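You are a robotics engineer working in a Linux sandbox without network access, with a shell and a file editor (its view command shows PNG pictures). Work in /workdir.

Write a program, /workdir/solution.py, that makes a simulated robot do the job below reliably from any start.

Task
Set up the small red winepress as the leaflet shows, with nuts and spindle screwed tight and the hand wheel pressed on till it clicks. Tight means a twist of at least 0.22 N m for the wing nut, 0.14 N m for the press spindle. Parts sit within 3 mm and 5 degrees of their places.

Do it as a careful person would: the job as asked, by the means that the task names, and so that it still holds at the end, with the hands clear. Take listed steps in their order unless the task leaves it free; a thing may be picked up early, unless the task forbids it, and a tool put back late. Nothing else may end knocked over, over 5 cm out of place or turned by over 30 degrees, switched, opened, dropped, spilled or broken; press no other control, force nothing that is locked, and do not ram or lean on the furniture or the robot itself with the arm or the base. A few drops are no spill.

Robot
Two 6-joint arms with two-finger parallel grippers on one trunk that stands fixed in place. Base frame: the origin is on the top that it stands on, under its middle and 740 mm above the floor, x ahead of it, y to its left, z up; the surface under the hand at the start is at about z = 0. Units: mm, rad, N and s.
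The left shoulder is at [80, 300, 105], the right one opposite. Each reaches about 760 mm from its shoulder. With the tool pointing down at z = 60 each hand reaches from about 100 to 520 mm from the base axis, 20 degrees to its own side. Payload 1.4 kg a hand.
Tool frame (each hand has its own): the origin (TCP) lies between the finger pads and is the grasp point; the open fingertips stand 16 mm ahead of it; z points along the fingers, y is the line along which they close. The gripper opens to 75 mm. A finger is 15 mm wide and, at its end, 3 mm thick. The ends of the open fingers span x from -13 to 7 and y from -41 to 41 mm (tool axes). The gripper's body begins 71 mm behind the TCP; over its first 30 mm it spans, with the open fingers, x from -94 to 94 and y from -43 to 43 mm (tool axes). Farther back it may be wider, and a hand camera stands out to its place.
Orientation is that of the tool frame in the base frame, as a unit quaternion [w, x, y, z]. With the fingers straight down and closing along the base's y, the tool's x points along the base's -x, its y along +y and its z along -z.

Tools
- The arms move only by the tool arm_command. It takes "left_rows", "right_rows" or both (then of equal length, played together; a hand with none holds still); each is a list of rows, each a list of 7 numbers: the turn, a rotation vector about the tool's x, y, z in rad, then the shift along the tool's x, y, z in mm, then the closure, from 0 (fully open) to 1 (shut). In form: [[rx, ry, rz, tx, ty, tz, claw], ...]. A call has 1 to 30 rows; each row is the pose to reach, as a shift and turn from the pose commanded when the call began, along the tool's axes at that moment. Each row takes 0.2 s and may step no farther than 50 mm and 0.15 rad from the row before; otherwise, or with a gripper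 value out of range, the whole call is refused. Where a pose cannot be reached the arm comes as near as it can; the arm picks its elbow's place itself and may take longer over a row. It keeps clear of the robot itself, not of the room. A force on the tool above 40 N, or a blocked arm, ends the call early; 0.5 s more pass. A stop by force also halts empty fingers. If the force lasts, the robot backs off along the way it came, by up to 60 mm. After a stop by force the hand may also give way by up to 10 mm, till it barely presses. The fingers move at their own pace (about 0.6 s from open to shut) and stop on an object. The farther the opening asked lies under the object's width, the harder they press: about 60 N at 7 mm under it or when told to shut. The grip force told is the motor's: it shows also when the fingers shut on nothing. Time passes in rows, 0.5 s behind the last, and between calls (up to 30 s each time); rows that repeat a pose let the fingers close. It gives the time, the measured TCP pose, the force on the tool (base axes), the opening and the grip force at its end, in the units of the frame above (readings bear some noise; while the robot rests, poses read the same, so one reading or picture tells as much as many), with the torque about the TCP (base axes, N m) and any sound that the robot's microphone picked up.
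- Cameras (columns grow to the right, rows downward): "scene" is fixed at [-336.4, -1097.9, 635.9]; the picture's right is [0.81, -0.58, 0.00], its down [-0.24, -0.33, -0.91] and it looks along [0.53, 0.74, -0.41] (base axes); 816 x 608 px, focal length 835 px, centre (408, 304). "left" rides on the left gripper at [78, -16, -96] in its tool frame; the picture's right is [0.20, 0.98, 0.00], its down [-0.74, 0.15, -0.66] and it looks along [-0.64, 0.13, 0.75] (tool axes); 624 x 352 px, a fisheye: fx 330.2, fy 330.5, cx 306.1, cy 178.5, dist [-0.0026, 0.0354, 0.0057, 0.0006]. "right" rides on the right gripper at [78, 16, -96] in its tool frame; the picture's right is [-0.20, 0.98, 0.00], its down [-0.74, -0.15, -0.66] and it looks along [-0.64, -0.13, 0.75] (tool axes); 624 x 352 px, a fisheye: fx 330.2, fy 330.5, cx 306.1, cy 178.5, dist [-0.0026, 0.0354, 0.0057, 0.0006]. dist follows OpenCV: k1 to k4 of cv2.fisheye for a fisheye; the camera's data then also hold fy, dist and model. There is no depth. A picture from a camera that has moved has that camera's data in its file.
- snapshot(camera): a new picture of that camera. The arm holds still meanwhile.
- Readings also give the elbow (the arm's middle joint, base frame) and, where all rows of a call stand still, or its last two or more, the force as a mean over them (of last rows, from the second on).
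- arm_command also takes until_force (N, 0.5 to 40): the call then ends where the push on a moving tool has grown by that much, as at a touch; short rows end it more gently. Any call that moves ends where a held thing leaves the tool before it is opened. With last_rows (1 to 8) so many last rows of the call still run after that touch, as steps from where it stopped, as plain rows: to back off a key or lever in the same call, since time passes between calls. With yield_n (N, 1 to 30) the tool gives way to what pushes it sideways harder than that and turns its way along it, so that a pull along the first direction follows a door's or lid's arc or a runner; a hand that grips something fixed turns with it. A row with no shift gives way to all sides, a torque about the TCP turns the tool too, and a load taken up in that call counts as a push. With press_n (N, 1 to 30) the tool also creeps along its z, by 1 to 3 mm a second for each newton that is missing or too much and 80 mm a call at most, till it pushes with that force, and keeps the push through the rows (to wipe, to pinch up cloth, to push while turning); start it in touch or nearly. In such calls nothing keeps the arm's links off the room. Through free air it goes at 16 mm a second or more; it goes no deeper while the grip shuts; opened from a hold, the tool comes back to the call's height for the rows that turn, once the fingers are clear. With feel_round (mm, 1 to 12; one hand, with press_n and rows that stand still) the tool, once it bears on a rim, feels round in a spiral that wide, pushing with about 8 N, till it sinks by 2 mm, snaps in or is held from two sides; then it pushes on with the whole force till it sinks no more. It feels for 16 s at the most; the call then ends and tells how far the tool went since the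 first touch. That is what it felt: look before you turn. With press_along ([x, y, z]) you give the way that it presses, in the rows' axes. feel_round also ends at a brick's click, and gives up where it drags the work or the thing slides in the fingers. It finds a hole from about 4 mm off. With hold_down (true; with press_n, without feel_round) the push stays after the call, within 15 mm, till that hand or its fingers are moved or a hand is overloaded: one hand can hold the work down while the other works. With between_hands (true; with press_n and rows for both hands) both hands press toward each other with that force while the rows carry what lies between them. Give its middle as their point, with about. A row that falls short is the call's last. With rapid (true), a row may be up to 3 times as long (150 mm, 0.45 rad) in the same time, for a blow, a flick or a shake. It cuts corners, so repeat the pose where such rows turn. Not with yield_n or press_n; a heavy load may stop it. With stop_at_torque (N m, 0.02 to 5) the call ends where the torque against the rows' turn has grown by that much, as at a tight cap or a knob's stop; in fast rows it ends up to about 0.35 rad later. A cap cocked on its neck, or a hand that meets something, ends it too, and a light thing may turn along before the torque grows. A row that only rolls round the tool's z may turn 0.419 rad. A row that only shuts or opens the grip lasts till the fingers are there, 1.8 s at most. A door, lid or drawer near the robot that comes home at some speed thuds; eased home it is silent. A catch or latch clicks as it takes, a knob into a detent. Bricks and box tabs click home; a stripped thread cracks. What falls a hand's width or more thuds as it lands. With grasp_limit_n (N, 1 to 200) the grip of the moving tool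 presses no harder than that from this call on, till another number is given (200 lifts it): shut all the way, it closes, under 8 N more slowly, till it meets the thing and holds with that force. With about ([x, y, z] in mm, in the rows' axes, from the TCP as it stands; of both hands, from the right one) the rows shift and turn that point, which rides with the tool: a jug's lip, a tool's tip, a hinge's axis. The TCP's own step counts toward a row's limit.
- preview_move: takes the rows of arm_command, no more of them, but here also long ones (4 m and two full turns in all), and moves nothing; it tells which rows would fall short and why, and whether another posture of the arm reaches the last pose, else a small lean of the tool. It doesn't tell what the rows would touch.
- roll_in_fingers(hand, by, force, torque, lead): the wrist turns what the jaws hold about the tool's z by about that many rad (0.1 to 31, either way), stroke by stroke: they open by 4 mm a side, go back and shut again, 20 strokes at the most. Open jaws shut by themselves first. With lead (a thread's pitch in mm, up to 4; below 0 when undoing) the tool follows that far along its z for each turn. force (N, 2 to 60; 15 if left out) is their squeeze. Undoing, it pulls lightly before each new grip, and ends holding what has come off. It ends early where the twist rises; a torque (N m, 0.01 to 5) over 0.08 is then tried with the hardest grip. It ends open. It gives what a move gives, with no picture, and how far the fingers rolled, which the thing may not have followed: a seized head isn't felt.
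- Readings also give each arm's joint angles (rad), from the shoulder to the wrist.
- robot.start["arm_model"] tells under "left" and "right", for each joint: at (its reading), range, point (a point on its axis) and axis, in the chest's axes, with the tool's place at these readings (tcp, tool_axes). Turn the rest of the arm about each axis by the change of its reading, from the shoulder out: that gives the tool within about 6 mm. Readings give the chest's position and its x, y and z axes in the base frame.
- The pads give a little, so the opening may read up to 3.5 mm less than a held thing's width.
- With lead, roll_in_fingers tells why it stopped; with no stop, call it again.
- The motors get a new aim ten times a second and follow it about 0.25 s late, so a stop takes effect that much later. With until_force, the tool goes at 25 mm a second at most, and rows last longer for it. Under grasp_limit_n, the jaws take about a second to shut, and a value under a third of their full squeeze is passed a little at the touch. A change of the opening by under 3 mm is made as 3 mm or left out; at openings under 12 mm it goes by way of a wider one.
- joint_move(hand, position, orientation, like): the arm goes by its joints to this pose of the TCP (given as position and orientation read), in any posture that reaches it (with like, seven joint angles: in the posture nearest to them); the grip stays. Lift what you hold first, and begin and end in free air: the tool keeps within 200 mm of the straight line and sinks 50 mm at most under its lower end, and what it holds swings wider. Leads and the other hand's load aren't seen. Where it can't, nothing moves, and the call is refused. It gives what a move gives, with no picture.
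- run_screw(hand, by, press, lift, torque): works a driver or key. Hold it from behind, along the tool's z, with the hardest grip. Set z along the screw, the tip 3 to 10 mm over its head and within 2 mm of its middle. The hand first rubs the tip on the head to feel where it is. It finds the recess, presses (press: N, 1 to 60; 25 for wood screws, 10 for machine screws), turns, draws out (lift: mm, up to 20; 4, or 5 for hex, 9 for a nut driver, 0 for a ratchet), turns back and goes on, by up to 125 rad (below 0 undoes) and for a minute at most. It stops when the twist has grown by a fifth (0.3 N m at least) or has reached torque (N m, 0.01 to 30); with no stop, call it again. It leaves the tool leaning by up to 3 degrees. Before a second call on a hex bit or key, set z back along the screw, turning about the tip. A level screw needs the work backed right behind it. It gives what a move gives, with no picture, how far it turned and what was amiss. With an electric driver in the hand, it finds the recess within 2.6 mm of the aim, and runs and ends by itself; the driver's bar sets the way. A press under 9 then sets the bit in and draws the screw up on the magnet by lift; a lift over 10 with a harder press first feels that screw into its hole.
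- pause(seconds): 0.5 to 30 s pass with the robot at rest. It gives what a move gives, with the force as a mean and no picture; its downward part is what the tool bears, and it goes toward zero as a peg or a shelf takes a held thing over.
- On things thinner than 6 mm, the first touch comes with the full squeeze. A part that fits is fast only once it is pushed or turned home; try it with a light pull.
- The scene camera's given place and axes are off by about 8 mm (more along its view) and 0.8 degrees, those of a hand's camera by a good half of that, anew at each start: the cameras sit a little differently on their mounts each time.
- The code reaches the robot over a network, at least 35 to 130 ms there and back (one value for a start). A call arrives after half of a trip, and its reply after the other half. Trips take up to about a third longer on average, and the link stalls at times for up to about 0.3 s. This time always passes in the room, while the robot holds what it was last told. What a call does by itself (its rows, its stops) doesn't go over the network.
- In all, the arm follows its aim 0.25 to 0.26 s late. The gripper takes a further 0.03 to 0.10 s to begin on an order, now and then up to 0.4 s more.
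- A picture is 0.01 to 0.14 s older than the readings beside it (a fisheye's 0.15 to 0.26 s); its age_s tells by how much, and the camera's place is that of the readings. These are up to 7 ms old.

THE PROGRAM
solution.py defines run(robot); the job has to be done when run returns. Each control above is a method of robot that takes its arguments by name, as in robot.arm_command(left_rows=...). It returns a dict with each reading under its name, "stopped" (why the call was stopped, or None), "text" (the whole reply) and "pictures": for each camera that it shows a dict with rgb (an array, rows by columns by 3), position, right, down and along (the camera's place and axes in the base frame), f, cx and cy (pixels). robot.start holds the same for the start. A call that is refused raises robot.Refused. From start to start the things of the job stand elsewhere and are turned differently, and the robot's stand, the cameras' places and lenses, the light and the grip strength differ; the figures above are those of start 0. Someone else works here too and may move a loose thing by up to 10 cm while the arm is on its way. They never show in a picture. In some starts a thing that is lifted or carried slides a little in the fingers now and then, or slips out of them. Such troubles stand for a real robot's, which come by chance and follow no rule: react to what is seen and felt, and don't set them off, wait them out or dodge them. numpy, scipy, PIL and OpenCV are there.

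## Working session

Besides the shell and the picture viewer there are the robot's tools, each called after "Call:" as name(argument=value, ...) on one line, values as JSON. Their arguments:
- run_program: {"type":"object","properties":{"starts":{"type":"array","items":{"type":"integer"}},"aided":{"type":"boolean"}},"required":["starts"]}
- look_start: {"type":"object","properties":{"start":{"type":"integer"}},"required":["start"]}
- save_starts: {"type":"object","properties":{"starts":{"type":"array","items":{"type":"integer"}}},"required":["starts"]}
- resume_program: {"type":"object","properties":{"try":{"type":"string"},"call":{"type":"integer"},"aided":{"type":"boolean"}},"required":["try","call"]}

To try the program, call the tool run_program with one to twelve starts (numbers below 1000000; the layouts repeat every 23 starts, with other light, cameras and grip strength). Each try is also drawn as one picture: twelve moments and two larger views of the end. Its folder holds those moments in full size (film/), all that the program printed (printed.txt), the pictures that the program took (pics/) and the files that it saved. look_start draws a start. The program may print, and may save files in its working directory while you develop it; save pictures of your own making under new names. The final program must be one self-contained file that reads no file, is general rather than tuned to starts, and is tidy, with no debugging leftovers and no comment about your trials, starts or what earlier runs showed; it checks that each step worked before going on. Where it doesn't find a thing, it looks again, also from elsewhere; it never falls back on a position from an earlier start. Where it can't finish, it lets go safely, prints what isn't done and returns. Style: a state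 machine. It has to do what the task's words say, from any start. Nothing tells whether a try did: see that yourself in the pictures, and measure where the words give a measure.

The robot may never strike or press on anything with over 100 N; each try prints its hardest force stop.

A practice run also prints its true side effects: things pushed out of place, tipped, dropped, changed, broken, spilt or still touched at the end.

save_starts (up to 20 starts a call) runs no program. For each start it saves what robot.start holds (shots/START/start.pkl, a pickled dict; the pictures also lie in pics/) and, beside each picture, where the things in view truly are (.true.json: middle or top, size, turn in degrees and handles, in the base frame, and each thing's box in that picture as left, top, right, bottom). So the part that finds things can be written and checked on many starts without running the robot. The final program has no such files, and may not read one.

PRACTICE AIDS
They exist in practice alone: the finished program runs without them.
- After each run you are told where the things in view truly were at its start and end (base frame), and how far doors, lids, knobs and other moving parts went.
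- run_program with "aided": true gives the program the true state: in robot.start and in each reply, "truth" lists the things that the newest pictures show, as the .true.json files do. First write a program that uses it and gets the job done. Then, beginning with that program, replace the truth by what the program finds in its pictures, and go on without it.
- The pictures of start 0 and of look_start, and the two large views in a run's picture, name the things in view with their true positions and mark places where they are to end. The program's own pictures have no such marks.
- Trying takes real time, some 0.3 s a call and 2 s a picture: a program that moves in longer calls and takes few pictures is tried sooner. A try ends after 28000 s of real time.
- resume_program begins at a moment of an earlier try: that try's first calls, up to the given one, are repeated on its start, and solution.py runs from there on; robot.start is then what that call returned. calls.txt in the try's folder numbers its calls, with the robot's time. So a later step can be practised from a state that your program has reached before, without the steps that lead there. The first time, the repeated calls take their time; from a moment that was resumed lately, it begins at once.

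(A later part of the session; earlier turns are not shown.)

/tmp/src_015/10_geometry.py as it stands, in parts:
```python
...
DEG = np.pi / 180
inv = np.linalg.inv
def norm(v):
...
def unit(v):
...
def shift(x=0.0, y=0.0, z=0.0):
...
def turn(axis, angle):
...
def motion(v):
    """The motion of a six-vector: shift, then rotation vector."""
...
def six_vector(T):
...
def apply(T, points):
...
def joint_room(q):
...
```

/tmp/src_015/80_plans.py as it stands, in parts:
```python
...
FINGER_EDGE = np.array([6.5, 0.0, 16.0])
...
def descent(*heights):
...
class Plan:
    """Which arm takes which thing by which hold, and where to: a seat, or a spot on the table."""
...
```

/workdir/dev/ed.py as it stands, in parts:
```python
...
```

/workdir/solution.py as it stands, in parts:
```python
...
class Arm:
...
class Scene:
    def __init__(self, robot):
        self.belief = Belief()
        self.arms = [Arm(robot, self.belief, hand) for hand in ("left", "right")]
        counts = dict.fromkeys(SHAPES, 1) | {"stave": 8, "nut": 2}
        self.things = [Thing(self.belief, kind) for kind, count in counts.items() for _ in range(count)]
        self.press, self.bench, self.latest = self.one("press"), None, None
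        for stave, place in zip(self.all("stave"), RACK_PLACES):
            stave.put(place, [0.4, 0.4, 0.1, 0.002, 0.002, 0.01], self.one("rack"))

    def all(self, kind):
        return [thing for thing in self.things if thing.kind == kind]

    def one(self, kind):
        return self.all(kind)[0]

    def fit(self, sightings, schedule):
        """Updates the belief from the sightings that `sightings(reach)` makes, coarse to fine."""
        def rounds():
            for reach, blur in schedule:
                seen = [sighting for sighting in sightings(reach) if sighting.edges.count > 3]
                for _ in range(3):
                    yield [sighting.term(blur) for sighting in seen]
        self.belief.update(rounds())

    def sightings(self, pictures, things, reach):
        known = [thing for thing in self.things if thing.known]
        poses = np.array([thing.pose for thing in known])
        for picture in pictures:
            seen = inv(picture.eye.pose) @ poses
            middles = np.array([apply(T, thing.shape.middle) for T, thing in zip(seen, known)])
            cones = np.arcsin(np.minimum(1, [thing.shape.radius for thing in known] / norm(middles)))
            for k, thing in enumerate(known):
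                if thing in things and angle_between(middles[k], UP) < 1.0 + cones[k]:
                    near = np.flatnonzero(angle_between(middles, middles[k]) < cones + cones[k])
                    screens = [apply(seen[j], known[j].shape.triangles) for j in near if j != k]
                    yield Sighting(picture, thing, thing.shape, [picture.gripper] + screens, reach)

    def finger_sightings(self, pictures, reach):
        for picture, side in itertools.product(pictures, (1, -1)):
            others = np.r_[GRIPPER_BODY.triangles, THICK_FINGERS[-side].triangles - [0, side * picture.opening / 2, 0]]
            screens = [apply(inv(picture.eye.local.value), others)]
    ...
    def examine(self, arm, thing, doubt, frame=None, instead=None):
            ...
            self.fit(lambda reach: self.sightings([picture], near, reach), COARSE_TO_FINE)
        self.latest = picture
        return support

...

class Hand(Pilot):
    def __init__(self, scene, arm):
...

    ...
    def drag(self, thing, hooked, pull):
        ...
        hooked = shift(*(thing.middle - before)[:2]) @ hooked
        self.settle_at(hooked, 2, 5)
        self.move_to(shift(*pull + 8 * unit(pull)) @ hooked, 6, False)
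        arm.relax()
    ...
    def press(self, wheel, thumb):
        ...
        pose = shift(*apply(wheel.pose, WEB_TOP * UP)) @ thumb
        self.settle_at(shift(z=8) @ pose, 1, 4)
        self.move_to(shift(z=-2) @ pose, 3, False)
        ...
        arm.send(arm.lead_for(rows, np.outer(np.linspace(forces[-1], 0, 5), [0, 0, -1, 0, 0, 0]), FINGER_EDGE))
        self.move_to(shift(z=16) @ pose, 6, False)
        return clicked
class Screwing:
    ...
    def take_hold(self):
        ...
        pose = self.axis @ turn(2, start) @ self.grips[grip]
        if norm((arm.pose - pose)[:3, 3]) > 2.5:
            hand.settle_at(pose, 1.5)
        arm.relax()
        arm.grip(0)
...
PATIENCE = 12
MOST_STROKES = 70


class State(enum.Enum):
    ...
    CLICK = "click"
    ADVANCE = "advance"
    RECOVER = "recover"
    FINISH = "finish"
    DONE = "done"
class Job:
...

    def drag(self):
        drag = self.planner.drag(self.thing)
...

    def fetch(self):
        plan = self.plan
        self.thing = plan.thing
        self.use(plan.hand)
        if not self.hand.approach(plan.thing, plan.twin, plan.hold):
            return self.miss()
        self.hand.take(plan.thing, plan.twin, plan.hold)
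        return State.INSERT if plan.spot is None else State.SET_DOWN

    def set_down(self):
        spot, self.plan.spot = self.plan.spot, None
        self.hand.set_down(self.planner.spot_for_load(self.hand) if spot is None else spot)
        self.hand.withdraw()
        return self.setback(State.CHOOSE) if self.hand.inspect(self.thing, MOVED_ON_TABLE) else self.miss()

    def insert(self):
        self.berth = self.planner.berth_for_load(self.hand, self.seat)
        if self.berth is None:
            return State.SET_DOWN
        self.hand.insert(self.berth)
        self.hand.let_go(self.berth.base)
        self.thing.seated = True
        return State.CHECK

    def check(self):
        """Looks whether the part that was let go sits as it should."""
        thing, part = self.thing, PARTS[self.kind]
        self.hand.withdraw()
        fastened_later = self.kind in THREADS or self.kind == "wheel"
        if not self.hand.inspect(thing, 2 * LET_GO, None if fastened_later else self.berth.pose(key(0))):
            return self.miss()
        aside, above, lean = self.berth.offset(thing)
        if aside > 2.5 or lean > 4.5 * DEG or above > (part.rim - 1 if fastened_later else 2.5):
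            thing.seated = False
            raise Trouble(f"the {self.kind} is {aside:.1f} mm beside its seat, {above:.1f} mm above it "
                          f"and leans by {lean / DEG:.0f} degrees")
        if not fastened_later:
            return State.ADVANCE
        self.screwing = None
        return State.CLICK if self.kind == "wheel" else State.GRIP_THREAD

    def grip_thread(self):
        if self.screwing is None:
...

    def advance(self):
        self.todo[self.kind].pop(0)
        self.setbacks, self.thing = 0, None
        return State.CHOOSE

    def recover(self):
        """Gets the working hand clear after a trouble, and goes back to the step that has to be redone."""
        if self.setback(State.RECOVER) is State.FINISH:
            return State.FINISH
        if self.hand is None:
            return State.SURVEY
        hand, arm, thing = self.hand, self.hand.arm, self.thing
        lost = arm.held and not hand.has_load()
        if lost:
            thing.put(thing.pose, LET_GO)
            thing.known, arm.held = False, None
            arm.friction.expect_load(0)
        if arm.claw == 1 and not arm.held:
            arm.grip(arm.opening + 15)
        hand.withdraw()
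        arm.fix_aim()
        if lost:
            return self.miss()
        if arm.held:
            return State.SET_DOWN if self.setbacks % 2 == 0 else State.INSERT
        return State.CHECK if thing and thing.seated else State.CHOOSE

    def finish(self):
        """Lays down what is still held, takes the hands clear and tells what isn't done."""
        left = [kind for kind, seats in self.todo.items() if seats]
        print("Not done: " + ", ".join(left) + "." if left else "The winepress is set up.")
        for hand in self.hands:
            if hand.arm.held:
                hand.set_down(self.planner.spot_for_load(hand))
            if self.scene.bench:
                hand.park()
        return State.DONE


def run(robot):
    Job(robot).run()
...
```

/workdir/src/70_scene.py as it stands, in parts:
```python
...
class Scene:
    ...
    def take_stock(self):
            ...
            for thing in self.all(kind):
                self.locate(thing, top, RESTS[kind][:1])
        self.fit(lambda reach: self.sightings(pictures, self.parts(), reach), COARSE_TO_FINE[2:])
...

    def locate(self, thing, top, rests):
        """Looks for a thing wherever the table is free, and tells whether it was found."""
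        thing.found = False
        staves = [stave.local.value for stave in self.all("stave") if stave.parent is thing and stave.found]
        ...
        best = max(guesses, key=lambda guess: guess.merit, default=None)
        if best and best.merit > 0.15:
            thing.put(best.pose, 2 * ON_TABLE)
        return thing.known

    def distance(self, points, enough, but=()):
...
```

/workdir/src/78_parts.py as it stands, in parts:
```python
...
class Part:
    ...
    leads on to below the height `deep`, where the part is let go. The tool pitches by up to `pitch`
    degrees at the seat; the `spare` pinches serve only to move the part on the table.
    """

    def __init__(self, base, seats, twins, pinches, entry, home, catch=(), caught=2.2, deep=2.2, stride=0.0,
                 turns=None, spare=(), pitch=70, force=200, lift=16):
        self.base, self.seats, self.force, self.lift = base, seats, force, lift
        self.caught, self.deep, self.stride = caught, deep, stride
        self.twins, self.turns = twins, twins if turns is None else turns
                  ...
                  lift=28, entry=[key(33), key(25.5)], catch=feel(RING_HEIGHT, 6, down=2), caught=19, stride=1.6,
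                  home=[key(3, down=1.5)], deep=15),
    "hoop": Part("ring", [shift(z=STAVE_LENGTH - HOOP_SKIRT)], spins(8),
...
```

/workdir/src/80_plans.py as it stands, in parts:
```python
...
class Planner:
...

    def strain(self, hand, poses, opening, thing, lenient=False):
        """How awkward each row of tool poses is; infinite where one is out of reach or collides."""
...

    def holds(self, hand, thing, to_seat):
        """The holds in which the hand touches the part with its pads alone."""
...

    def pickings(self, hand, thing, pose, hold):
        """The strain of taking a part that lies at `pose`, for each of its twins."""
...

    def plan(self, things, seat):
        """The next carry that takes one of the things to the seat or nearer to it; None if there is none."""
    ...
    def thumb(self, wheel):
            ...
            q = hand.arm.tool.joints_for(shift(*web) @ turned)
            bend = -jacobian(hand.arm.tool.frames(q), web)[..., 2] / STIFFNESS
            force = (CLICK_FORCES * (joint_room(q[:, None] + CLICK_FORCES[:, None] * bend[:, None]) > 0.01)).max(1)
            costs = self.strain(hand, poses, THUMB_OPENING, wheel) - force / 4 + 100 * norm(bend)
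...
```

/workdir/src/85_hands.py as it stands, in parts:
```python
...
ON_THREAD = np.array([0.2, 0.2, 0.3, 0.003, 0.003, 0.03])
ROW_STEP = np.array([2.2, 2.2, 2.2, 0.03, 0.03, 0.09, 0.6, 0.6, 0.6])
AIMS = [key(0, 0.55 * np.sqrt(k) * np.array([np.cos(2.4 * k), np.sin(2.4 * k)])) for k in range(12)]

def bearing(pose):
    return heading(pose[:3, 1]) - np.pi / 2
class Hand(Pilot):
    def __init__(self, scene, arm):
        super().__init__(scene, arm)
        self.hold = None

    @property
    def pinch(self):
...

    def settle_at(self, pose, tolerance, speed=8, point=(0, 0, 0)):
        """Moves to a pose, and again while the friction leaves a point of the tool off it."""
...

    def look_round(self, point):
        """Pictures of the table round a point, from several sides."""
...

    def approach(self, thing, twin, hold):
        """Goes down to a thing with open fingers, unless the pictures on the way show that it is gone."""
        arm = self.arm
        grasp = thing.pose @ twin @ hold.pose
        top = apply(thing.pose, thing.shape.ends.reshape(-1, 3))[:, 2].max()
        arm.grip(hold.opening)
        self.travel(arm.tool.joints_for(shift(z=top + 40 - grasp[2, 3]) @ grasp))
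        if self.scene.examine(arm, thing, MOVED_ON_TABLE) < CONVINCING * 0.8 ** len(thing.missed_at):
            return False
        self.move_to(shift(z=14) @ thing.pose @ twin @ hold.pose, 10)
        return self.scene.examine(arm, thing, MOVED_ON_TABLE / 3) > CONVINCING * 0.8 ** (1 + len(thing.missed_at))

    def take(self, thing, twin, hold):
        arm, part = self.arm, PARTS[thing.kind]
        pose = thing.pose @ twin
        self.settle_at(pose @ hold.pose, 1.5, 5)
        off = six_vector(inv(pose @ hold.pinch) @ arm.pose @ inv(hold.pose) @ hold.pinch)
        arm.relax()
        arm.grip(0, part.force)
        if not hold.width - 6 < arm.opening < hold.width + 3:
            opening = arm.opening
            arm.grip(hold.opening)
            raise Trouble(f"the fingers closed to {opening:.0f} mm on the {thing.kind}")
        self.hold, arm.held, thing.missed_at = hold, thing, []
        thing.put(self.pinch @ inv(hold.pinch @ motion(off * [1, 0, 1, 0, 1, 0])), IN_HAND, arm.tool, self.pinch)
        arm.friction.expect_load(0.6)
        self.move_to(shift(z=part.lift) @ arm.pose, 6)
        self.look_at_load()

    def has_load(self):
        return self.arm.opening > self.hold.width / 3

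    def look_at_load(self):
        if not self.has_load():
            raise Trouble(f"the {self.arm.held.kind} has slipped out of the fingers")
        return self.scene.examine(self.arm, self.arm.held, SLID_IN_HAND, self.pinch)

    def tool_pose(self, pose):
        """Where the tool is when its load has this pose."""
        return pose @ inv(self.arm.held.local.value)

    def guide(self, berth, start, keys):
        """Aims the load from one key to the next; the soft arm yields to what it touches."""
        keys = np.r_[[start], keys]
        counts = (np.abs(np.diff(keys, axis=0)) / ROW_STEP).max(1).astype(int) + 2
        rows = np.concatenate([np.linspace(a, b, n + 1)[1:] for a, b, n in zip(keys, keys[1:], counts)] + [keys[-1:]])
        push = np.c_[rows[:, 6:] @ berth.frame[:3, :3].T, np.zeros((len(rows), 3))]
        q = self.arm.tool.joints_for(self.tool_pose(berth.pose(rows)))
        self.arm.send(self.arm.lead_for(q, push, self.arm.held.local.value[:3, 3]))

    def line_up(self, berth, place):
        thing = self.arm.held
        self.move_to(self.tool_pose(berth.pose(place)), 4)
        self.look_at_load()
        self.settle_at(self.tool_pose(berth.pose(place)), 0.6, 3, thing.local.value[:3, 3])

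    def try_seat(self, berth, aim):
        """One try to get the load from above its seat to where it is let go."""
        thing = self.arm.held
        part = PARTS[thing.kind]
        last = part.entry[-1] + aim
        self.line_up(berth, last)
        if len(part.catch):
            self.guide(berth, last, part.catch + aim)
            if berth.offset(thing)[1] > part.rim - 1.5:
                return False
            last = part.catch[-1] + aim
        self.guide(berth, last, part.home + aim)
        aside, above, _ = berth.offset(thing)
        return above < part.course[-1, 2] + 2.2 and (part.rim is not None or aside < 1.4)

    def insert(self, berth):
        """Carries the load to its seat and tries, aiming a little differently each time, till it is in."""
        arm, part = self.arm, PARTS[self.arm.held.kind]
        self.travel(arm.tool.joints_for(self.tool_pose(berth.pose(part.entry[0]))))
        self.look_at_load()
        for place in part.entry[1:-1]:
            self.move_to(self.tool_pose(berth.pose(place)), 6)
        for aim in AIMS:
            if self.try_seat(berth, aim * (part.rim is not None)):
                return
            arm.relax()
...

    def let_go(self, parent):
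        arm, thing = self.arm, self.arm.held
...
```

```bash
cd /workdir && cat > /tmp/ed2.py <<'EOF'
exec(open('/workdir/dev/ed.py').read())
block(80,'    def strain(self','    def holds(self','''    def strain(self, hand, poses, opening=None, thing=None, lenient=False):
        """How awkward each row of tool poses is; infinite where one is out of reach or, given a thing, collides."""
        q = hand.arm.tool.joints_for(poses)
        slack = joint_room(q).min(-1) + 0.03 * lenient
        reached = slack > 0.03
        cost = np.where(reached, 0.1 / slack.clip(0.03), np.inf)
        for tried in hand.tried:
            cost += 2 * np.exp(-(norm(q - tried).min(-1) / 0.3) ** 2)
        if thing and reached.any():
            room = hand.room(q[reached].reshape(-1, 6), opening, [thing], True) + 2 * lenient
            room = room.reshape(reached.sum(), -1).min(1)
            cost[reached] += np.where(room > 0.5, 6 / (room.clip(0) + 1), np.inf)
        return cost

''')
block(80,'    def pickings(self','    def plan(self','''    def pickings(self, hand, thing, poses, hold, roughly=False):
        """The strain of taking a part that lies at some poses, for each of its twins; `roughly` heeds reach alone."""
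        part = PARTS[thing.kind]
        grasps = poses[..., None, :, :] @ part.twins @ hold.pose
        pitch = np.arccos(-grasps[..., 2, 2].clip(-1, 1))
        usable = (np.abs(grasps[..., 2, 1]) < 0.1) & (pitch < 71 * DEG)
        cost = np.full(usable.shape, np.inf)
        if usable.any():
            course = descent(0, part.lift) @ grasps[usable][:, None]
            cost[usable] = self.strain(hand, course, hold.opening, None if roughly else thing)
        return cost + 0.75 * pitch ** 2 + hold.cost

    def endings(self, thing, seat):
        """The arms and holds with which a part can be put into the seat, with their strain."""
        endings = [(hand, hold, self.seatings(hand, thing, hold.pose, hold.width, seat).min() + 0.75 * hold.pitch ** 2)
                   for hand in self.hands for hold in self.holds(hand, thing, True)]
        return [ending for ending in endings if np.isfinite(ending[2])]

    def hardest(self, thing, seats):
        """The index of the seat that is hardest to get at; it is filled while there is most room."""
        def ease(seat):
            return sum(np.exp(-strain - 2 * hold.pitch ** 2) for _, hold, strain in self.endings(thing, seat)
                       if hold.width == PARTS[thing.kind].holds[0].width)
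        return int(np.argmin([ease(seat) for seat in seats])) if len(seats) > 2 else 0

    def best_pick(self, thing, pose, endings):
        plans = [Plan(np.inf, None, thing, None, None)]
        for hand, hold, strain in endings:
            costs = self.pickings(hand, thing, pose, hold)
            plans.append(Plan(strain + costs.min(), hand, thing, PARTS[thing.kind].twins[costs.argmin()], hold))
        return min(plans, key=lambda plan: plan.cost)

    def clearance(self, thing, poses, enough):
        """The free space round a thing in each of some poses on the table."""
        skin = apply(poses, thing.shape.skin[::5])
        room = np.minimum(self.scene.distance(skin, enough, [thing]), STAND.distance(skin))
        return np.minimum(room, self.scene.bench.inset(skin) + 15).min(-1)

    def free_spots(self, thing):
        """For each way in which a thing rests, upright first: free poses on the table and how cramped they are."""
        for rest, _ in sorted(RESTS[thing.kind], key=lambda way: -round(way[0][2, 2], 2)):
            middle = apply(rest, thing.shape.middle) * [1, 1, 0]
            x, y, yaw = self.random.uniform((130, -600, -np.pi), (560, 700, np.pi), (5000, 3)).T
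            poses = shift(x, y) @ turn(2, yaw) @ shift(*-middle) @ rest
            bare = self.scene.bench.bare(apply(poses, thing.shape.skin[::5])).min(-1)
            room = self.clearance(thing, poses, 50)
            free = room > 20
            yield poses[free], (50 - room[free]) / 20 + 2 * (bare[free] < 8)

    def spot_for_load(self, hand):
        """Where the hand can lay down what it holds."""
        thing = hand.arm.held
        for spots, cramped in self.free_spots(thing):
            spots = (spots[:, None] @ PARTS[thing.kind].twins[:2]).reshape(-1, 4, 4)
            poses = hand.tool_pose(descent(0, 20) @ spots[:, None])
            costs = np.repeat(cramped, 2) + self.strain(hand, poses) + 10 * np.abs(poses[:, 0, 2, 1])
            costs += norm((poses[:, 0] - hand.arm.pose)[:, :2, 3]) / 300
            best = np.argsort(costs)[:80]
            costs = costs[best] + self.strain(hand, poses[best], hand.hold.opening, thing, lenient=True)
            if np.isfinite(costs.min(initial=np.inf)):
                return spots[best[costs.argmin()]]
        raise Trouble(f"there is no place to lay the {thing.kind} down")

    def first_legs(self, thing):
        """Some easy and some less easy ways to take a thing, wherever it is to go."""
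        plans = [Plan(cost, hand, thing, twin, hold) for hand in self.hands for hold in self.holds(hand, thing, False)
                 for cost, twin in zip(self.pickings(hand, thing, thing.pose, hold), PARTS[thing.kind].twins)
                 if np.isfinite(cost)]
        plans.sort(key=lambda plan: plan.cost)
        return [plans[k] for k in np.unique(np.geomspace(1, len(plans), 20).astype(int) - 1)] if plans else []

    def detour(self, thing, endings):
        """The best way to lay a thing down elsewhere, from where it can go to its seat, and the cost of both legs."""
        legs, endings = self.first_legs(thing), sorted(endings, key=lambda ending: ending[2])[:14]
        best, least = None, np.inf
        for spots, cramped in self.free_spots(thing) if legs and endings else ():
            courses = np.array([descent(0, 20) @ spots[:, None] @ leg.twin @ leg.hold.pose for leg in legs])
            there = np.array([leg.cost + self.strain(leg.hand, course) + 0.75 * np.arccos(-course[:, 0, 2, 2]) ** 2
                              for leg, course in zip(legs, courses)])
            hopeful = np.argsort(there.min(0) + cramped)[:1200]
            onward = np.min([strain + self.pickings(hand, thing, spots[hopeful], hold, True).min(1)
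                             for hand, hold, strain in endings], 0)
            for k in hopeful[np.argsort((there.min(0) + cramped)[hopeful] + onward)[:30]]:
                onward = cramped[k] + self.best_pick(thing, spots[k], endings).cost
                for leg, course, cost in zip(legs, courses[:, k], there[:, k] + onward):
                    if cost < least:
                        cost += self.strain(leg.hand, course[None], leg.hold.opening, thing)[0]
                        if cost < least:
                            best, least, leg.spot = leg, cost, spots[k] @ leg.twin
            if best:
                break
        return best, least

''')
sub(80,'''            bend = -jacobian(hand.arm.tool.frames(q), web)[..., 2] / STIFFNESS
''','''            bend = give(hand.arm.tool.frames(q), FINGER_EDGE)
''')
# ---- hands
block(85,'ROW_STEP =','def bearing','''PLAY = np.array([0.3, 0.3, 0.05, 0.001, 0.001, 0.005])
ROW_STEP = np.array([1, 1, 1, 0.02, 0.02, 0.03, 0.4])
SPIRAL = [key(0, np.sqrt(k) * np.array([np.cos(2.4 * k), np.sin(2.4 * k)])) for k in range(10)]
SWING = 0.55


''')
sub(85,'''        self.hold = None

''','''        self.hold = self.grasped = None
        self.tried = []

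''')
block(85,'    def settle_at(','    def look_round','''    def settle_at(self, pose, tolerance, point=ORIGIN):
        """Works off what the friction has left between a point of the tool and where the pose wants it."""
        for _ in range(4):
            if norm((apply(self.arm.pose, point) - apply(pose, point)) * [1, 1, 0.5]) < tolerance:
                break
            self.arm.settle(within_limits(self.arm.tool.joints_for(pose), 0.015), point)

    def try_posture(self, pose):
        """Travels to a pose. The posture is noted, so that a step that has to be redone is done differently."""
        self.tried.append(self.arm.tool.joints_for(pose))
        self.travel(self.tried[-1])

    def inspect(self, thing, doubt, instead=None, as_wanted=lambda: True):
        """Looks at a thing, also from elsewhere unless it shows as wanted, and tells whether it was seen."""
        sights, seen = [], False
        while True:
            shown = self.scene.examine(self.arm, thing, doubt, instead=instead) > thing.least_support
            if shown and as_wanted():
                return True
            sights.append(unit(thing.middle - self.arm.eye.pose[:3, 3]))
            seen, q = seen or shown, self.viewpoint(thing.middle, 190, 50, sights) if len(sights) < 3 else None
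            if q is None:
                return seen
            self.travel(q)

''')
block(85,'    def approach(','    def tool_pose(','''    def approach(self, thing, twin, hold):
        """Goes down to a thing with open fingers, unless the pictures on the way show that it is gone."""
        arm = self.arm
        grasp = thing.pose @ twin @ hold.pose
        top = apply(thing.pose, thing.shape.ends.reshape(-1, 3))[:, 2].max()
        arm.grip(hold.opening)
        self.try_posture(shift(z=top + 40 - grasp[2, 3]) @ grasp)
        if self.scene.examine(arm, thing, MOVED_ON_TABLE) < thing.least_support:
            return False
        self.move_to(shift(z=14) @ thing.pose @ twin @ hold.pose, 10)
        return self.scene.examine(arm, thing, MOVED_ON_TABLE / 3) > 0.8 * thing.least_support

    def take(self, thing, twin, hold):
        arm, part = self.arm, PARTS[thing.kind]
        pose = thing.pose @ twin
        self.move_to(pose @ hold.pose, 5)
        self.settle_at(pose @ hold.pose, 1.6, np.array([0, 0, 10]))
        off = six_vector(inv(pose @ hold.pinch) @ arm.pose @ inv(hold.pose) @ hold.pinch)
        arm.relax()
        arm.grip(0, part.force)
        if not hold.fits(arm.opening):
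            opening = arm.opening
            arm.grip(hold.opening)
            raise Trouble(f"the fingers closed to {opening:.0f} mm on the {thing.kind}")
        self.hold, arm.held, thing.missed_at = hold, thing, []
        thing.put(self.pinch @ inv(hold.pinch @ motion(off * [1, 0, 1, 0, 1, 0])), IN_HAND, arm.tool, self.pinch)
        self.grasped = thing.local.value
        arm.friction.expect_load(0.6)
        self.move_to(shift(z=part.lift) @ arm.pose, 6)
        self.look_at_load()

    def has_load(self):
        return self.arm.opening > 2.5

    def look_at_load(self):
        if not self.has_load():
            raise Trouble(f"the {self.arm.held.kind} has slipped out of the fingers")
        self.scene.examine(self.arm, self.arm.held, SLID_IN_HAND, self.pinch, self.arm.pose @ self.grasped)

''')
block(85,'    def guide(','    def let_go(','''    def guide(self, berth, start, keys):
        """Aims the load from one key to the next; the soft arm yields to what it touches."""
        keys = np.r_[[start], keys]
        counts = (np.abs(np.diff(keys, axis=0)) / ROW_STEP).max(1).astype(int) + 1
        rows = [np.linspace(a, b, n + 1)[1:] for a, b, n in zip(keys, keys[1:], counts)]
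        rows = np.concatenate(rows + [keys[-1:]] * 6)
        swings = SWING * np.minimum(1, np.arange(len(rows))[::-1] / 6)
        q = self.arm.tool.joints_for(self.tool_pose(berth.pose(rows)))
        self.arm.bear(q, self.arm.held.local.value[:3, 3], rows[:, 6], swings)

    def line_up(self, berth, place):
        thing = self.arm.held
        self.move_to(self.tool_pose(berth.pose(place)), 4)
        berth.base.loosen(PLAY)
        self.look_at_load()
        if not self.hold.fits(self.arm.opening):
            raise Trouble(f"the {thing.kind} has turned in the fingers")
        self.settle_at(self.tool_pose(berth.pose(place)), 0.8, thing.local.value[:3, 3])

    def try_seat(self, berth, aim):
        """One try to get the load from above its seat to where it is let go."""
        thing = self.arm.held
        part = PARTS[thing.kind]
        last = part.entry[-1] + aim
        self.line_up(berth, last)
        if len(part.catch):
            self.guide(berth, last, part.catch + aim)
            if berth.offset(thing)[1] > part.caught:
                return False
            aim = key(0, berth.place(thing)[:2])
            last = part.catch[-1] + aim
        self.guide(berth, last, part.home + aim)
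        aside, above, _ = berth.offset(thing)
        return above < part.deep and (part.stride > 0 or aside < 1.3)

    def insert(self, berth):
        """Carries the load to its seat and tries, aiming a little differently each time, till it is in."""
        arm, part = self.arm, PARTS[self.arm.held.kind]
        self.try_posture(self.tool_pose(berth.pose(part.entry[0])))
        self.look_at_load()
        for place in part.entry[1:-1]:
            self.move_to(self.tool_pose(berth.pose(place)), 6)
        for aim in SPIRAL:
            if self.try_seat(berth, aim * part.stride):
                return
            arm.relax()
            self.move_to(shift(z=max(2, part.entry[-1, 2] - berth.offset(arm.held)[1])) @ arm.pose, 4, False)
        for place in part.entry[-2::-1]:
            self.move_to(self.tool_pose(berth.pose(place)), 6)
        raise Trouble(f"the {arm.held.kind} doesn't go into its seat")

    def set_down(self, spot):
        arm, thing = self.arm, self.arm.held
        self.try_posture(self.tool_pose(shift(z=18) @ spot))
        self.look_at_load()
        self.move_to(self.tool_pose(shift(z=4) @ spot), 4, False)
        self.guide(Berth(self.scene.table, spot, np.eye(4)), key(4), [key(-1), key(-1, down=0.5)])
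        self.let_go(None)
        thing.put(shift(*(thing.pose - spot)[:2, 3]) @ spot, ON_TABLE)

''')
EOF
python3 /tmp/ed2.py; grep -n "def let_go" -A8 src/85_hands.py | head -30
```

```text
182:    def let_go(self, parent):
183-        arm, thing = self.arm, self.arm.held
184-        arm.relax()
185-        thing.put(thing.pose, LET_GO, parent)
186-        arm.held = None
187-        arm.grip(min(FULL_OPENING, arm.opening + 9))
188-        arm.friction.expect_load(0)
189-
190-    def drag(self, thing, hooked, pull):
--
299:    def let_go(self):
300-        self.arm.relax()
301-        self.arm.grip(self.thread.opening)
302-        self.arm.fix_aim()
303-        self.hand.withdraw()
```

```bash
cd /workdir && cat > /tmp/ed3.py <<'EOF'
exec(open('/workdir/dev/ed.py').read())
sub(85,'''        self.guide(Berth(self.scene.table, spot, np.eye(4)), key(4), [key(-1), key(-1, down=0.5)])
''','''        place = shift(*spot[:3, 3])
        self.guide(Berth(TABLE, place, inv(place) @ spot), key(4), [key(-1), key(-1, down=0.5)])
''')
sub(85,'SWING = 0.55\n','SWING = 0.55\nTABLE = types.SimpleNamespace(pose=np.eye(4))\n')
sub(85,'class Hand(Pilot):','''def convincing(thing):
    """The support that a picture has to give a thing; less for one that was found again after a miss."""
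    return CONVINCING * 0.8 ** len(thing.missed_at)


class Hand(Pilot):''')
sub(85,'thing.least_support','convincing(thing)',9)
sub(85,'''        self.settle_at(hooked, 2, 5)
''','''        self.move_to(hooked, 5)
        self.settle_at(hooked, 2, FINGER_EDGE)
''')
block(85,'        self.settle_at(shift(z=8) @ pose, 1, 4)','        self.move_to(shift(z=16) @ pose','''        self.move_to(shift(z=8) @ pose, 4)
        self.settle_at(shift(z=8) @ pose, 1, FINGER_EDGE)
        self.move_to(shift(z=-2) @ pose, 3, False)
        rows, forces = np.tile(arm.tool.joints_for(shift(z=-2) @ pose), (5, 1)), np.zeros(5)
        for force in CLICK_FORCES:
            forces = np.linspace(forces[-1], force, 6)[1:]
            arm.bear(rows, FINGER_EDGE, forces)
            clicked = "click" in arm.reply["text"]
            if clicked or norm((arm.pose - pose)[:2, 3]) > 8:
                break
        arm.bear(rows, FINGER_EDGE, np.linspace(forces[-1], 0, 5))
''')
sub(85,'''        if norm((arm.pose - pose)[:3, 3]) > 2.5:
            hand.settle_at(pose, 1.5)
''','''        if norm((arm.pose - pose)[:3, 3]) > 5:
            hand.move_to(pose, 5)
        hand.settle_at(pose, 2.2)
''')
sub(70,'self.press, self.bench, self.latest = self.one("press"), None, None','self.press, self.bench = self.one("press"), None')
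sub(70,'        self.latest = picture\n','')
block(90,'    def __init__(self, robot):','    def drag(self):','''    def __init__(self, robot):
        self.scene = Scene(robot)
        self.hands = [Hand(self.scene, arm) for arm in self.scene.arms]
        self.planner = Planner(self.scene, self.hands)
        self.todo = {kind: list(part.seats) for kind, part in PARTS.items()}
        self.kind = self.seat = self.thing = self.hand = self.plan = self.berth = self.screwing = None
        self.setbacks = 0

    def run(self, state=State.SURVEY):
        while state is not State.DONE:
            try:
                state = getattr(self, state.value)()
            except Trouble as trouble:
                print(f"{state.name}: {trouble}")
                state = self.setback(State.RECOVER)
        left = [kind for kind, seats in self.todo.items() if seats]
        print("Not done: " + ", ".join(left) + "." if left else "The winepress is set up.")

    def use(self, hand):
        """Makes a hand the working one, with the other out of its way."""
        for self.hand in sorted(self.hands, key=lambda other: other is hand):
            if self.hand is not hand:
                self.hand.park()

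    def setback(self, state):
        """Goes on to a state, unless the present step has had too many setbacks."""
        self.setbacks += 1
        return state if self.setbacks <= PATIENCE else State.FINISH if self.setbacks <= PATIENCE + 4 else State.DONE

    def miss(self):
        """The thing isn't where it was taken to be; a stave may have been moved with its rack."""
        thing = self.thing
        thing.missed_at.append(thing.middle)
        if thing.parent is self.scene.one("rack") and len(thing.missed_at) == 1:
            thing = thing.parent
            thing.missed_at.append(thing.middle)
        thing.found = False
        return self.setback(State.SEARCH)

    def survey(self):
        self.scene.take_stock()
        return State.CHOOSE if self.scene.press.known else self.setback(State.SURVEY)

    def choose(self):
        self.kind = next((kind for kind, seats in self.todo.items() if seats), None)
        if self.kind is None:
            return State.REVIEW
        loose = [thing for thing in self.scene.all(self.kind) if not thing.seated]
        found = [thing for thing in loose if thing.known]
        self.thing = (found or loose)[0]
        if not found:
            return self.setback(State.SEARCH)
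        seats = self.todo[self.kind]
        misplaced = [thing for thing in found if thing.parent is self.scene.one(PARTS[self.kind].base)]
        if not misplaced:
            seats.insert(0, seats.pop(self.planner.hardest(self.thing, seats)))
        self.seat, self.plan = seats[0], self.planner.plan(misplaced or found, seats[0])
        return State.FETCH if self.plan else self.setback(State.DRAG)

    def search(self):
        """Looks round the place where the thing was last, and then over the whole table."""
        thing = self.thing.parent if self.thing.found else self.thing
        place = thing.missed_at[-1] * [1, 1, 0] if thing.missed_at else None
        if place is not None:
            self.use(min(self.hands, key=lambda hand: norm(place - hand.arm.base)))
            top = TopView(self.hand.look_round(place), place[:2] + [[-200], [200]])
        if place is None or not self.scene.locate(thing, top, RESTS[thing.kind]):
            self.use(self.hands[0])
            top = TopView([picture for hand in self.hands for picture in hand.look_everywhere()], AREA)
            self.setbacks += 0 if self.scene.locate(thing, top, RESTS[thing.kind]) else 2
        if thing.seated and not thing.found:
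            thing.found = True
            return State.CHECK
        thing.seated = False
        return State.CHOOSE

''')
block(90,'    def fetch(self):','    def grip_thread','''    def fetch(self):
        plan = self.plan
        self.thing, self.berth = plan.thing, None
        self.use(plan.hand)
        if not self.hand.approach(plan.thing, plan.twin, plan.hold):
            return self.miss()
        self.hand.take(plan.thing, plan.twin, plan.hold)
        return State.INSERT if plan.spot is None else State.SET_DOWN

    def set_down(self):
        """Lays the load on the table. What doesn't stand there may roll, and is looked for anew."""
        spot = self.planner.spot_for_load(self.hand) if self.plan.spot is None else self.plan.spot
        self.plan.spot = self.berth = None
        self.hand.set_down(spot)
        self.hand.withdraw()
        standing = spot[2, 2] > 0.9 and self.hand.inspect(self.thing, MOVED_ON_TABLE)
        return self.setback(State.CHOOSE) if standing else self.miss()

    def insert(self):
        self.berth = self.planner.berth_for_load(self.hand, self.seat)
        if self.berth is None:
            return State.SET_DOWN
        self.hand.insert(self.berth)
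        self.hand.let_go(self.berth.base)
        self.thing.seated = True
        return State.CHECK

    def sits_well(self):
        part = PARTS[self.kind]
        aside, above, lean = self.berth.offset(self.thing)
        highest = part.deep + 1 if self.kind in FASTENED else 3
        return aside < (4 if part.stride else 2.2) and above < highest and lean < 5 * DEG

    def check(self):
        """Looks whether the part that was let go sits as it should."""
        thing, berth = self.thing, self.berth
        self.hand.withdraw()
        seated = berth.on_axis(thing) if self.kind in FASTENED else berth.pose(key(0))
        if not self.hand.inspect(thing, 2 * LET_GO, seated, self.sits_well):
            return self.miss()
        if not self.sits_well():
            thing.seated = False
            aside, above, lean = berth.offset(thing)
            raise Trouble(f"the {self.kind} is {aside:.1f} mm beside its seat, {above:.1f} mm above it "
                          f"and leans by {lean / DEG:.0f} degrees")
        if self.kind not in FASTENED:
            return State.ADVANCE
        thing.put(berth.on_axis(thing), 2 * ON_THREAD, berth.base)
        self.screwing = None
        return State.GRIP_THREAD if self.kind in THREADS else State.CLICK

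''')
block(90,'    def advance(self):','def run(robot)','''    def advance(self):
        self.todo[self.kind].pop(0)
        self.thing.missed_at = []
        self.setbacks, self.thing = 0, None
        for hand in self.hands:
            hand.tried = []
        return State.CHOOSE

    def review(self):
        """The beaker is the one part that nothing holds in place, so it gets a last look."""
        self.kind, self.thing = "beaker", self.scene.one("beaker")
        self.berth = Berth(self.scene.press, PARTS["beaker"].seats[0], np.eye(4))
        self.use(min(self.hands, key=lambda hand: norm(self.thing.middle - hand.arm.base)))
        seen = self.hand.inspect(self.thing, 2 * LET_GO, self.berth.pose(key(0)), self.sits_well)
        if not seen or self.berth.offset(self.thing)[0] > 3.5:
            self.todo["beaker"] = [self.berth.seat]
            return State.CHECK
        return State.FINISH

    def recover(self):
        """Gets the working hand clear after a trouble, and goes back to the step that has to be redone."""
        if self.hand is None:
            return State.SURVEY
        hand, arm, thing = self.hand, self.hand.arm, self.thing
        if arm.held:
            part = PARTS[self.kind]
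            aside, above, _ = self.berth.offset(thing) if self.berth else (np.inf, np.inf, 0)
            if hand.has_load() and aside < 5 and above < part.caught:
                thing.seated = True
            elif not hand.has_load():
                thing.seated = aside < 15 and above < part.entry[0, 2] + 10
            if thing.seated or not hand.has_load():
                hand.let_go(self.berth.base if thing.seated else None)
                if not thing.seated:
                    return self.miss()
        elif arm.claw == 1:
            arm.grip(arm.opening + 15)
        if self.berth:
            self.berth.base.loosen(5 * PLAY)
        hand.withdraw()
        arm.fix_aim()
        if arm.held:
            return State.INSERT if self.setbacks % 2 and hand.hold.fits(arm.opening) else State.SET_DOWN
        return State.CHECK if thing and thing.seated else State.CHOOSE

    def finish(self):
        """Lays down what is still held and takes the hands clear."""
        for self.hand in self.hands if self.scene.bench else ():
            arm = self.hand.arm
            arm.fix_aim()
            if arm.held and self.hand.has_load():
                self.hand.set_down(self.planner.spot_for_load(self.hand))
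            elif arm.claw == 1:
                arm.held = None
                arm.grip(arm.opening + 15)
            self.hand.park()
        return State.DONE


''')
sub(90,'''    ADVANCE = "advance"
''','''    ADVANCE = "advance"
    REVIEW = "review"
''')
sub(90,'MOST_STROKES = 70\n','MOST_STROKES = 70\nFASTENED = ("nut", "spindle", "wheel")\n')
EOF
python3 /tmp/ed3.py; ./build.sh && python3 -m pyflakes solution.py 2>&1 | head; cat dev/t17.py dev/t18.py build.sh
```

```text
2525 solution.py
python3.13: No module named pyflakes
exec(open('/workdir/dev/load.py').read())
_loc=Scene.locate;_G=Guess.__init__;ALL=[]
def gi(s,*a): _G(s,*a);ALL.append(s)
Guess.__init__=gi
def loc(s,t,top,rests):
    ALL.clear();r=_loc(s,t,top,rests);s.top=top
    L=sorted(ALL,key=lambda g:-g.merit);LOG.append(f"{t.kind[:4]} {L[0].merit:.2f}/{max([g.merit for g in L if norm(g.middle-L[0].middle)>25]+[-1]):.2f}"+('' if r else ' MISSING'));return r
Scene.locate=loc
for run in sys.argv[1:]:
    LOG=[];r=Replay(run);sc=Scene(r);t0=time.time();sc.take_stock();top=sc.top;del sc.top
    print(run,f'{time.time()-t0:.0f}s',', '.join(LOG))
    tot=np.zeros(top.grid.shape[:2]+(4,),np.float32)+1e-3
    for p,w,c,wt in top.layers(0): tot[w]+=np.dstack([c*wt[...,None]**3,wt**3])
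    im=np.uint8((tot[...,:3]/tot[...,3:]).clip(0,255));im[np.abs(sc.bench.inset(top.grid))<1.2]=(255,0,255);im=im[::-1,::-1,::-1].copy()
    px=lambda P:(int((AREA[1,1]-P[1])/2),int((AREA[1,0]-P[0])/2))
    for t in sc.things:
        if t.known:
            for a,b in apply(t.pose,t.shape.ends.reshape(-1,3)).reshape(-1,2,3): cv2.line(im,px(a),px(b),(0,200,0),1)
    cv2.imwrite(f'/tmp/top_{run}.png',im); save(sc,f'/workdir/v/{run}.scene')
exec(open('/workdir/dev/load.py').read())
for run in sys.argv[1:]:
    sc=restore(f'/workdir/v/{run}.scene');pil=[Hand(sc,a) for a in sc.arms];pl=Planner(sc,pil);out=[];t0=time.time()
    for kind,part in PARTS.items():
        seats=list(part.seats)
        while seats:
            things=[t for t in sc.all(kind) if not t.seated];seat=seats.pop(pl.hardest(things[0],seats))
            for it in range(4):
                t1=time.time();p=pl.plan(things,seat)
                if p is None:
                    t=things[0];d=pl.drag(t);out.append(f'{kind[:4]} NONE(end {len(pl.endings(things[0],seat))})'+(f' drag {d[0].arm.hand[0]} {norm(d[2]):.0f} p{np.arccos(-d[1][2,2])/DEG:.0f}' if d else ' NODRAG'))
                    if not d: break
                    t.put(shift(*d[2])@t.pose,ON_TABLE);continue
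                t=p.thing;out.append(f'{kind[:2]} {p.hand.arm.hand[0]}{p.hold.pitch/DEG:.0f}{"w" if p.hold.width==26 else ""} {p.cost:.1f}'+('' if p.spot is None else '>>')+(f' ({time.time()-t1:.0f}s)' if time.time()-t1>5 else ''))
                if p.spot is None: break
                t.put(p.spot,ON_TABLE)
            b=sc.one(part.base)
            if kind in THREADS:
                t.put(b.pose@seat@shift(z=part.course[-1,2]),ON_TABLE,b);w=pl.window(t);out.append(f'WIN {w[0].arm.hand[0]} p{np.arccos(-w[1][0][2,2])/DEG:.0f} {(w[3]-w[2])/DEG:.0f}')
            t.put(b.pose@seat,ON_TABLE,b);t.seated=True
    h,T=pl.thumb(t);web=apply(t.pose,WEB_TOP*UP);q=h.arm.tool.joints_for(shift(*web)@T);bend=-jacobian(h.arm.tool.frames(q),web)[...,2]/STIFFNESS
    out.append(f'THUMB {h.arm.hand[0]} p{np.arccos(-T[2,2])/DEG:.0f} az{heading(T[:,2])/DEG:.0f} F{(CLICK_FORCES*(joint_room(q+CLICK_FORCES[:,None]*bend)>0.01)).max()} {bend*30}')
    print(run,f'{time.time()-t0:.0f}s',sc.press.pose[:2,3],', '.join(out),flush=True)
#!/bin/bash
# ./build.sh            -> final program ; ./build.sh dev/x.py ... -> with dev tails
cd /workdir
out=${OUT:-solution.py}
: > $out
first=1
for f in src/*.py "$@"; do
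  [ $first = 1 ] || printf '\n\n' >> $out
  first=0
  cat $f >> $out
done
python3 -m py_compile $out && wc -l $out
```

```bash
cd /workdir && cat > /tmp/ed4.py <<'EOF'
exec(open('/workdir/dev/ed.py').read())
block(90,'        for self.hand in sorted(','    def setback','''        self.hand = next(other for other in self.hands if other is not hand)
        self.hand.park()
        self.hand = hand

''')
block(90,'    def search(self):','    def drag(self):','''    def search(self):
        """Looks round the place where the thing was last, and then over the whole table."""
        thing = self.thing.parent if self.thing.found else self.thing
        least = 0.4 if thing.parent else 0.15
        if thing.missed_at:
            place = thing.missed_at[-1] * [1, 1, 0]
            self.use(min(self.hands, key=lambda hand: norm(place - hand.arm.base)))
            top = TopView(self.hand.look_round(place), place[:2] + [[-200], [200]])
            self.scene.locate(thing, top, RESTS[thing.kind], least + 0.1)
        if not thing.found and not (thing.parent and len(thing.missed_at) < 3):
            self.use(self.hands[0])
            top = TopView([picture for hand in self.hands for picture in hand.look_everywhere()], AREA)
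            self.scene.locate(thing, top, RESTS[thing.kind], least)
        if thing.parent:
            thing.found = True
            return State.CHECK if thing.seated else State.CHOOSE
        thing.seated = False
        self.setbacks += 0 if thing.found else 2
        return State.CHOOSE

''')
sub(70,'''    def locate(self, thing, top, rests):
        """Looks for a thing wherever the table is free, and tells whether it was found."""
''','''    def locate(self, thing, top, rests, least_merit):
        """Looks for a thing wherever the table is free."""
''')
sub(70,'''        if best and best.merit > 0.15:
            thing.put(best.pose, 2 * ON_TABLE)
        return thing.known
''','''        if best and best.merit > least_merit:
            thing.put(best.pose, 2 * ON_TABLE)
''')
sub(70,'self.locate(thing, top, RESTS[kind][:1])','self.locate(thing, top, RESTS[kind][:1], 0.15)')
block(90,'    def sits_well(self):','    def grip_thread','''    def sits_well(self):
        part = PARTS[self.kind]
        aside, above, lean = self.berth.offset(self.thing)
        highest = part.deep + 1 if self.kind in FASTENED else 3
        return aside < (4 if part.stride else 2.2) and above < highest and lean < 5 * DEG

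    def seated_pose(self):
        return self.berth.on_axis(self.thing) if self.kind in FASTENED else self.berth.pose(key(0))

    def check(self):
        """Looks whether the part that was let go sits as it should."""
        thing, part = self.thing, PARTS[self.kind]
        self.hand.withdraw()
        if not self.hand.inspect(thing, 2 * LET_GO, self.seated_pose(), self.sits_well):
            return self.miss()
        if not self.sits_well():
            thing.seated = False
            aside, above, lean = self.berth.offset(thing)
            raise Trouble(f"the {self.kind} is {aside:.1f} mm beside its seat, {above:.1f} mm above it "
                          f"and leans by {lean / DEG:.0f} degrees")
        if part.stride:
            thing.put(self.seated_pose(), part.play, self.berth.base, self.seated_pose())
        self.screwing = None
        return State.GRIP_THREAD if self.kind in THREADS else State.CLICK if self.kind in FASTENED else State.ADVANCE

''')
sub(78,'''    degrees at the seat; the `spare` pinches serve only to move the part on the table.
''','''    degrees at the seat; the `spare` pinches serve only to move the part on the table. Once in, the part
    can lean by about `lean` rad.
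''')
sub(78,'''pitch=70, force=200, lift=16):
        self.base, self.seats, self.force, self.lift = base, seats, force, lift
''','''pitch=70, force=200, lift=16, lean=0.003):
        self.base, self.seats, self.force, self.lift = base, seats, force, lift
        self.play = np.array([0.4, 0.4, 0.4, lean, lean, 0.03])
''')
sub(78,'home=[key(3, down=1.5)], deep=15),','home=[key(3, down=1.5)], deep=15, lean=0.015),')
EOF
python3 /tmp/ed4.py; ./build.sh
sed -i 's/def loc(s,t,top,rests):/def loc(s,t,top,rests,m):/; s/r=_loc(s,t,top,rests);/_loc(s,t,top,rests,m);r=t.known;/' dev/t17.py
sed -i 's/bend=-jacobian(h.arm.tool.frames(q),web)\[...,2\]\/STIFFNESS/bend=give(h.arm.tool.frames(q),FINGER_EDGE)/' dev/t18.py
cat dev/load.py
export OMP_NUM_THREADS=1 OPENBLAS_NUM_THREADS=1
(python3 dev/t17.py 008_start13 008_start14 008_start1 014_start15 014_start10 > /tmp/a.txt 2>&1 &) ; python3 dev/t17.py 014_start40 015_start0 015_start2 015_start6 015_start21 > /tmp/b.txt 2>&1; sleep 15; cat /tmp/a.txt /tmp/b.txt
```

```text
2530 solution.py
import glob, pickle, sys, time
for _f in sorted(glob.glob('/workdir/src/*.py')): exec(compile(open(_f).read(), _f, 'exec'))
np.set_printoptions(precision=2, suppress=True, linewidth=200)
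def readlog(run):
    run = '/workdir/runs/' + run
    with open(run + '/log.pkl', 'rb') as f:
        while True:
            try: n, k, r = pickle.load(f)
            except Exception: return
            if isinstance(r, dict):
                for p in (r.get('pictures') or {}).values(): p['rgb'] = cv2.imdecode(p['rgb'], 1)
            yield n, k, r
def crop(im, cx, cy, w, h, z, lab='', gain=1.0):
    M = np.float32([[z, 0, -(cx - w / 2) * z + (z - 1) / 2], [0, z, -(cy - h / 2) * z + (z - 1) / 2]])
    o = cv2.warpAffine(im, M, (int(w * z), int(h * z)), flags=cv2.INTER_CUBIC)
    if gain != 1: o = (255 * (o / 255.) ** (1 / gain)).astype(np.uint8)
    o = np.ascontiguousarray(o[..., ::-1]); cv2.putText(o, str(lab), (3, 16), 0, .55, (0, 255, 255), 2); return o
def grid(ims, cols, out='/workdir/v/a.png', scale=1):
    h = max(i.shape[0] for i in ims); w = max(i.shape[1] for i in ims); rows = -(-len(ims) // cols); S = np.zeros((rows * h, cols * w, 3), np.uint8)
    for k, i in enumerate(ims): r, c = divmod(k, cols); S[r * h:r * h + i.shape[0], c * w:c * w + i.shape[1]] = i
    cv2.imwrite(out, S if scale == 1 else cv2.resize(S, None, fx=scale, fy=scale, interpolation=cv2.INTER_AREA))
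class Replay:
    class Refused(Exception): pass
    class End(BaseException): pass
    def __init__(s, run, stop=1e9):
        s.it = readlog(run); s.start = next(s.it)[2]; s.truth = {}; s.n = 0; s.stop = stop; s.note(s.start)
    def note(s, r):
        for t in r.get('truth') or []: s.truth[(t['name'].split()[-1], *t['centre'][:2])] = t
    def __getattr__(s, name):
        if name.startswith('__'): raise AttributeError(name)
        def call(**k):
            s.n += 1
            n, k0, r = next(s.it, (None,) * 3)
            if n != name or s.n > s.stop: raise s.End(f'call {s.n}: {name} vs {n}')
            if isinstance(r, str): raise s.Refused(r)
            s.note(r); return r
        return call
def draw(pic, items, z=2, gain=1.2, box=None, lab=''):
    x0, y0, w, h = box or (0, 0, *pic.size); im = crop(pic.rgb, x0 + w / 2, y0 + h / 2, w, h, z, lab, gain)
    for i, (sh, T) in enumerate(items):
        P, _ = outline(sh, T, 5 / z / 330); P = apply(T, P); P = P[pic.inside(pic.project(P))]
        for j, (o, U) in enumerate(items):
            if j != i: P = P[~hidden(P, apply(U, o.triangles))]
        for u, v in (pic.project(P) - [x0, y0] + .5) * z - .5: cv2.rectangle(im, (int(u), int(v)), (int(u) + 1, int(v) + (z > 2)), (0, 255, 0), -1)
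    return im
def items(sc, pic):
    into = inv(pic.eye.pose); M = inv(pic.eye.local.value)
    return [(t.shape, into @ t.pose) for t in sc.things if t.known] + [(FINGERS[s], M @ shift(y=s * pic.opening / 2)) for s in (1, -1)]
exec(open('/workdir/dev/keep.py').read())
008_start13 26s pres 0.59/0.06, ring 0.49/-0.05, hoop 0.60/0.35, yoke 0.75/-1.00, rack 0.42/0.30, bloc 0.66/0.32, plun 0.60/0.07, whee 0.51/-0.02, beak 0.62/0.19, parc 0.35/0.14, spin 0.31/0.17, nut 0.36/0.34, nut 0.34/0.16
008_start14 25s pres 0.59/0.07, ring 0.52/-0.05, hoop 0.72/0.34, yoke 0.67/-1.00, rack 0.56/0.41, bloc 0.70/0.33, plun 0.65/0.10, whee 0.64/-0.01, beak 0.44/0.17, parc 0.47/0.11, spin 0.38/0.13, nut 0.40/0.32, nut 0.32/0.13
008_start1 25s pres 0.52/0.06, ring 0.57/-0.05, hoop 0.79/0.38, yoke 0.68/-1.00, rack 0.57/0.40, bloc 0.63/0.22, plun 0.61/0.06, whee 0.57/-0.02, beak 0.52/0.21, parc 0.42/0.10, spin 0.38/0.12, nut 0.47/0.36, nut 0.36/0.09
014_start15 25s pres 0.49/0.03, ring 0.55/-0.08, hoop 0.77/0.37, yoke 0.72/-1.00, rack 0.51/0.35, bloc 0.61/0.25, plun 0.54/0.07, whee 0.54/-0.03, beak 0.53/0.14, parc 0.33/0.14, spin 0.31/0.12, nut 0.43/0.38, nut 0.38/0.12
014_start10 24s pres 0.47/0.04, ring 0.57/-0.00, hoop 0.73/0.32, yoke 0.67/0.48, rack 0.32/0.23, bloc 0.68/0.27, plun 0.58/0.14, whee 0.59/0.17, beak 0.44/0.21, parc 0.44/0.14, spin 0.38/0.17, nut 0.36/0.31, nut 0.31/0.16
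014_start40 25s pres 0.55/-0.04, ring 0.65/-0.03, hoop 0.76/0.29, yoke 0.66/0.47, rack 0.48/0.30, bloc 0.67/0.22, plun 0.71/0.10, whee 0.64/0.13, beak 0.53/0.20, parc 0.38/0.12, spin 0.38/0.23, nut 0.48/0.36, nut 0.36/0.17
015_start0 26s pres 0.53/0.09, ring 0.49/-0.03, hoop 0.57/0.31, yoke 0.61/-1.00, rack 0.49/0.34, bloc 0.63/0.23, plun 0.64/0.05, whee 0.57/0.08, beak 0.47/0.19, parc 0.39/0.12, spin 0.43/0.11, nut 0.40/0.38, nut 0.38/0.14
015_start2 24s pres 0.50/0.05, ring 0.46/-0.08, hoop 0.68/0.29, yoke 0.57/-1.00, rack 0.49/0.38, bloc 0.59/0.19, plun 0.58/0.14, whee 0.54/0.11, beak 0.37/0.16, parc 0.38/0.11, spin 0.33/0.12, nut 0.44/0.40, nut 0.40/0.11
015_start6 25s pres 0.38/0.07, ring 0.50/-0.02, hoop 0.60/0.37, yoke 0.41/0.18, rack 0.41/0.38, bloc 0.55/0.17, plun 0.51/0.11, whee 0.60/0.11, beak 0.36/0.14, parc 0.35/0.10, spin 0.44/0.05, nut 0.38/0.35, nut 0.35/0.09
015_start21 25s pres 0.39/0.07, ring 0.50/-0.03, hoop 0.70/0.31, yoke 0.60/-1.00, rack 0.42/0.32, bloc 0.66/0.28, plun 0.52/0.08, whee 0.56/0.13, beak 0.42/0.20, parc 0.42/0.12, spin 0.45/0.20, nut 0.50/0.49, nut 0.49/0.12
```

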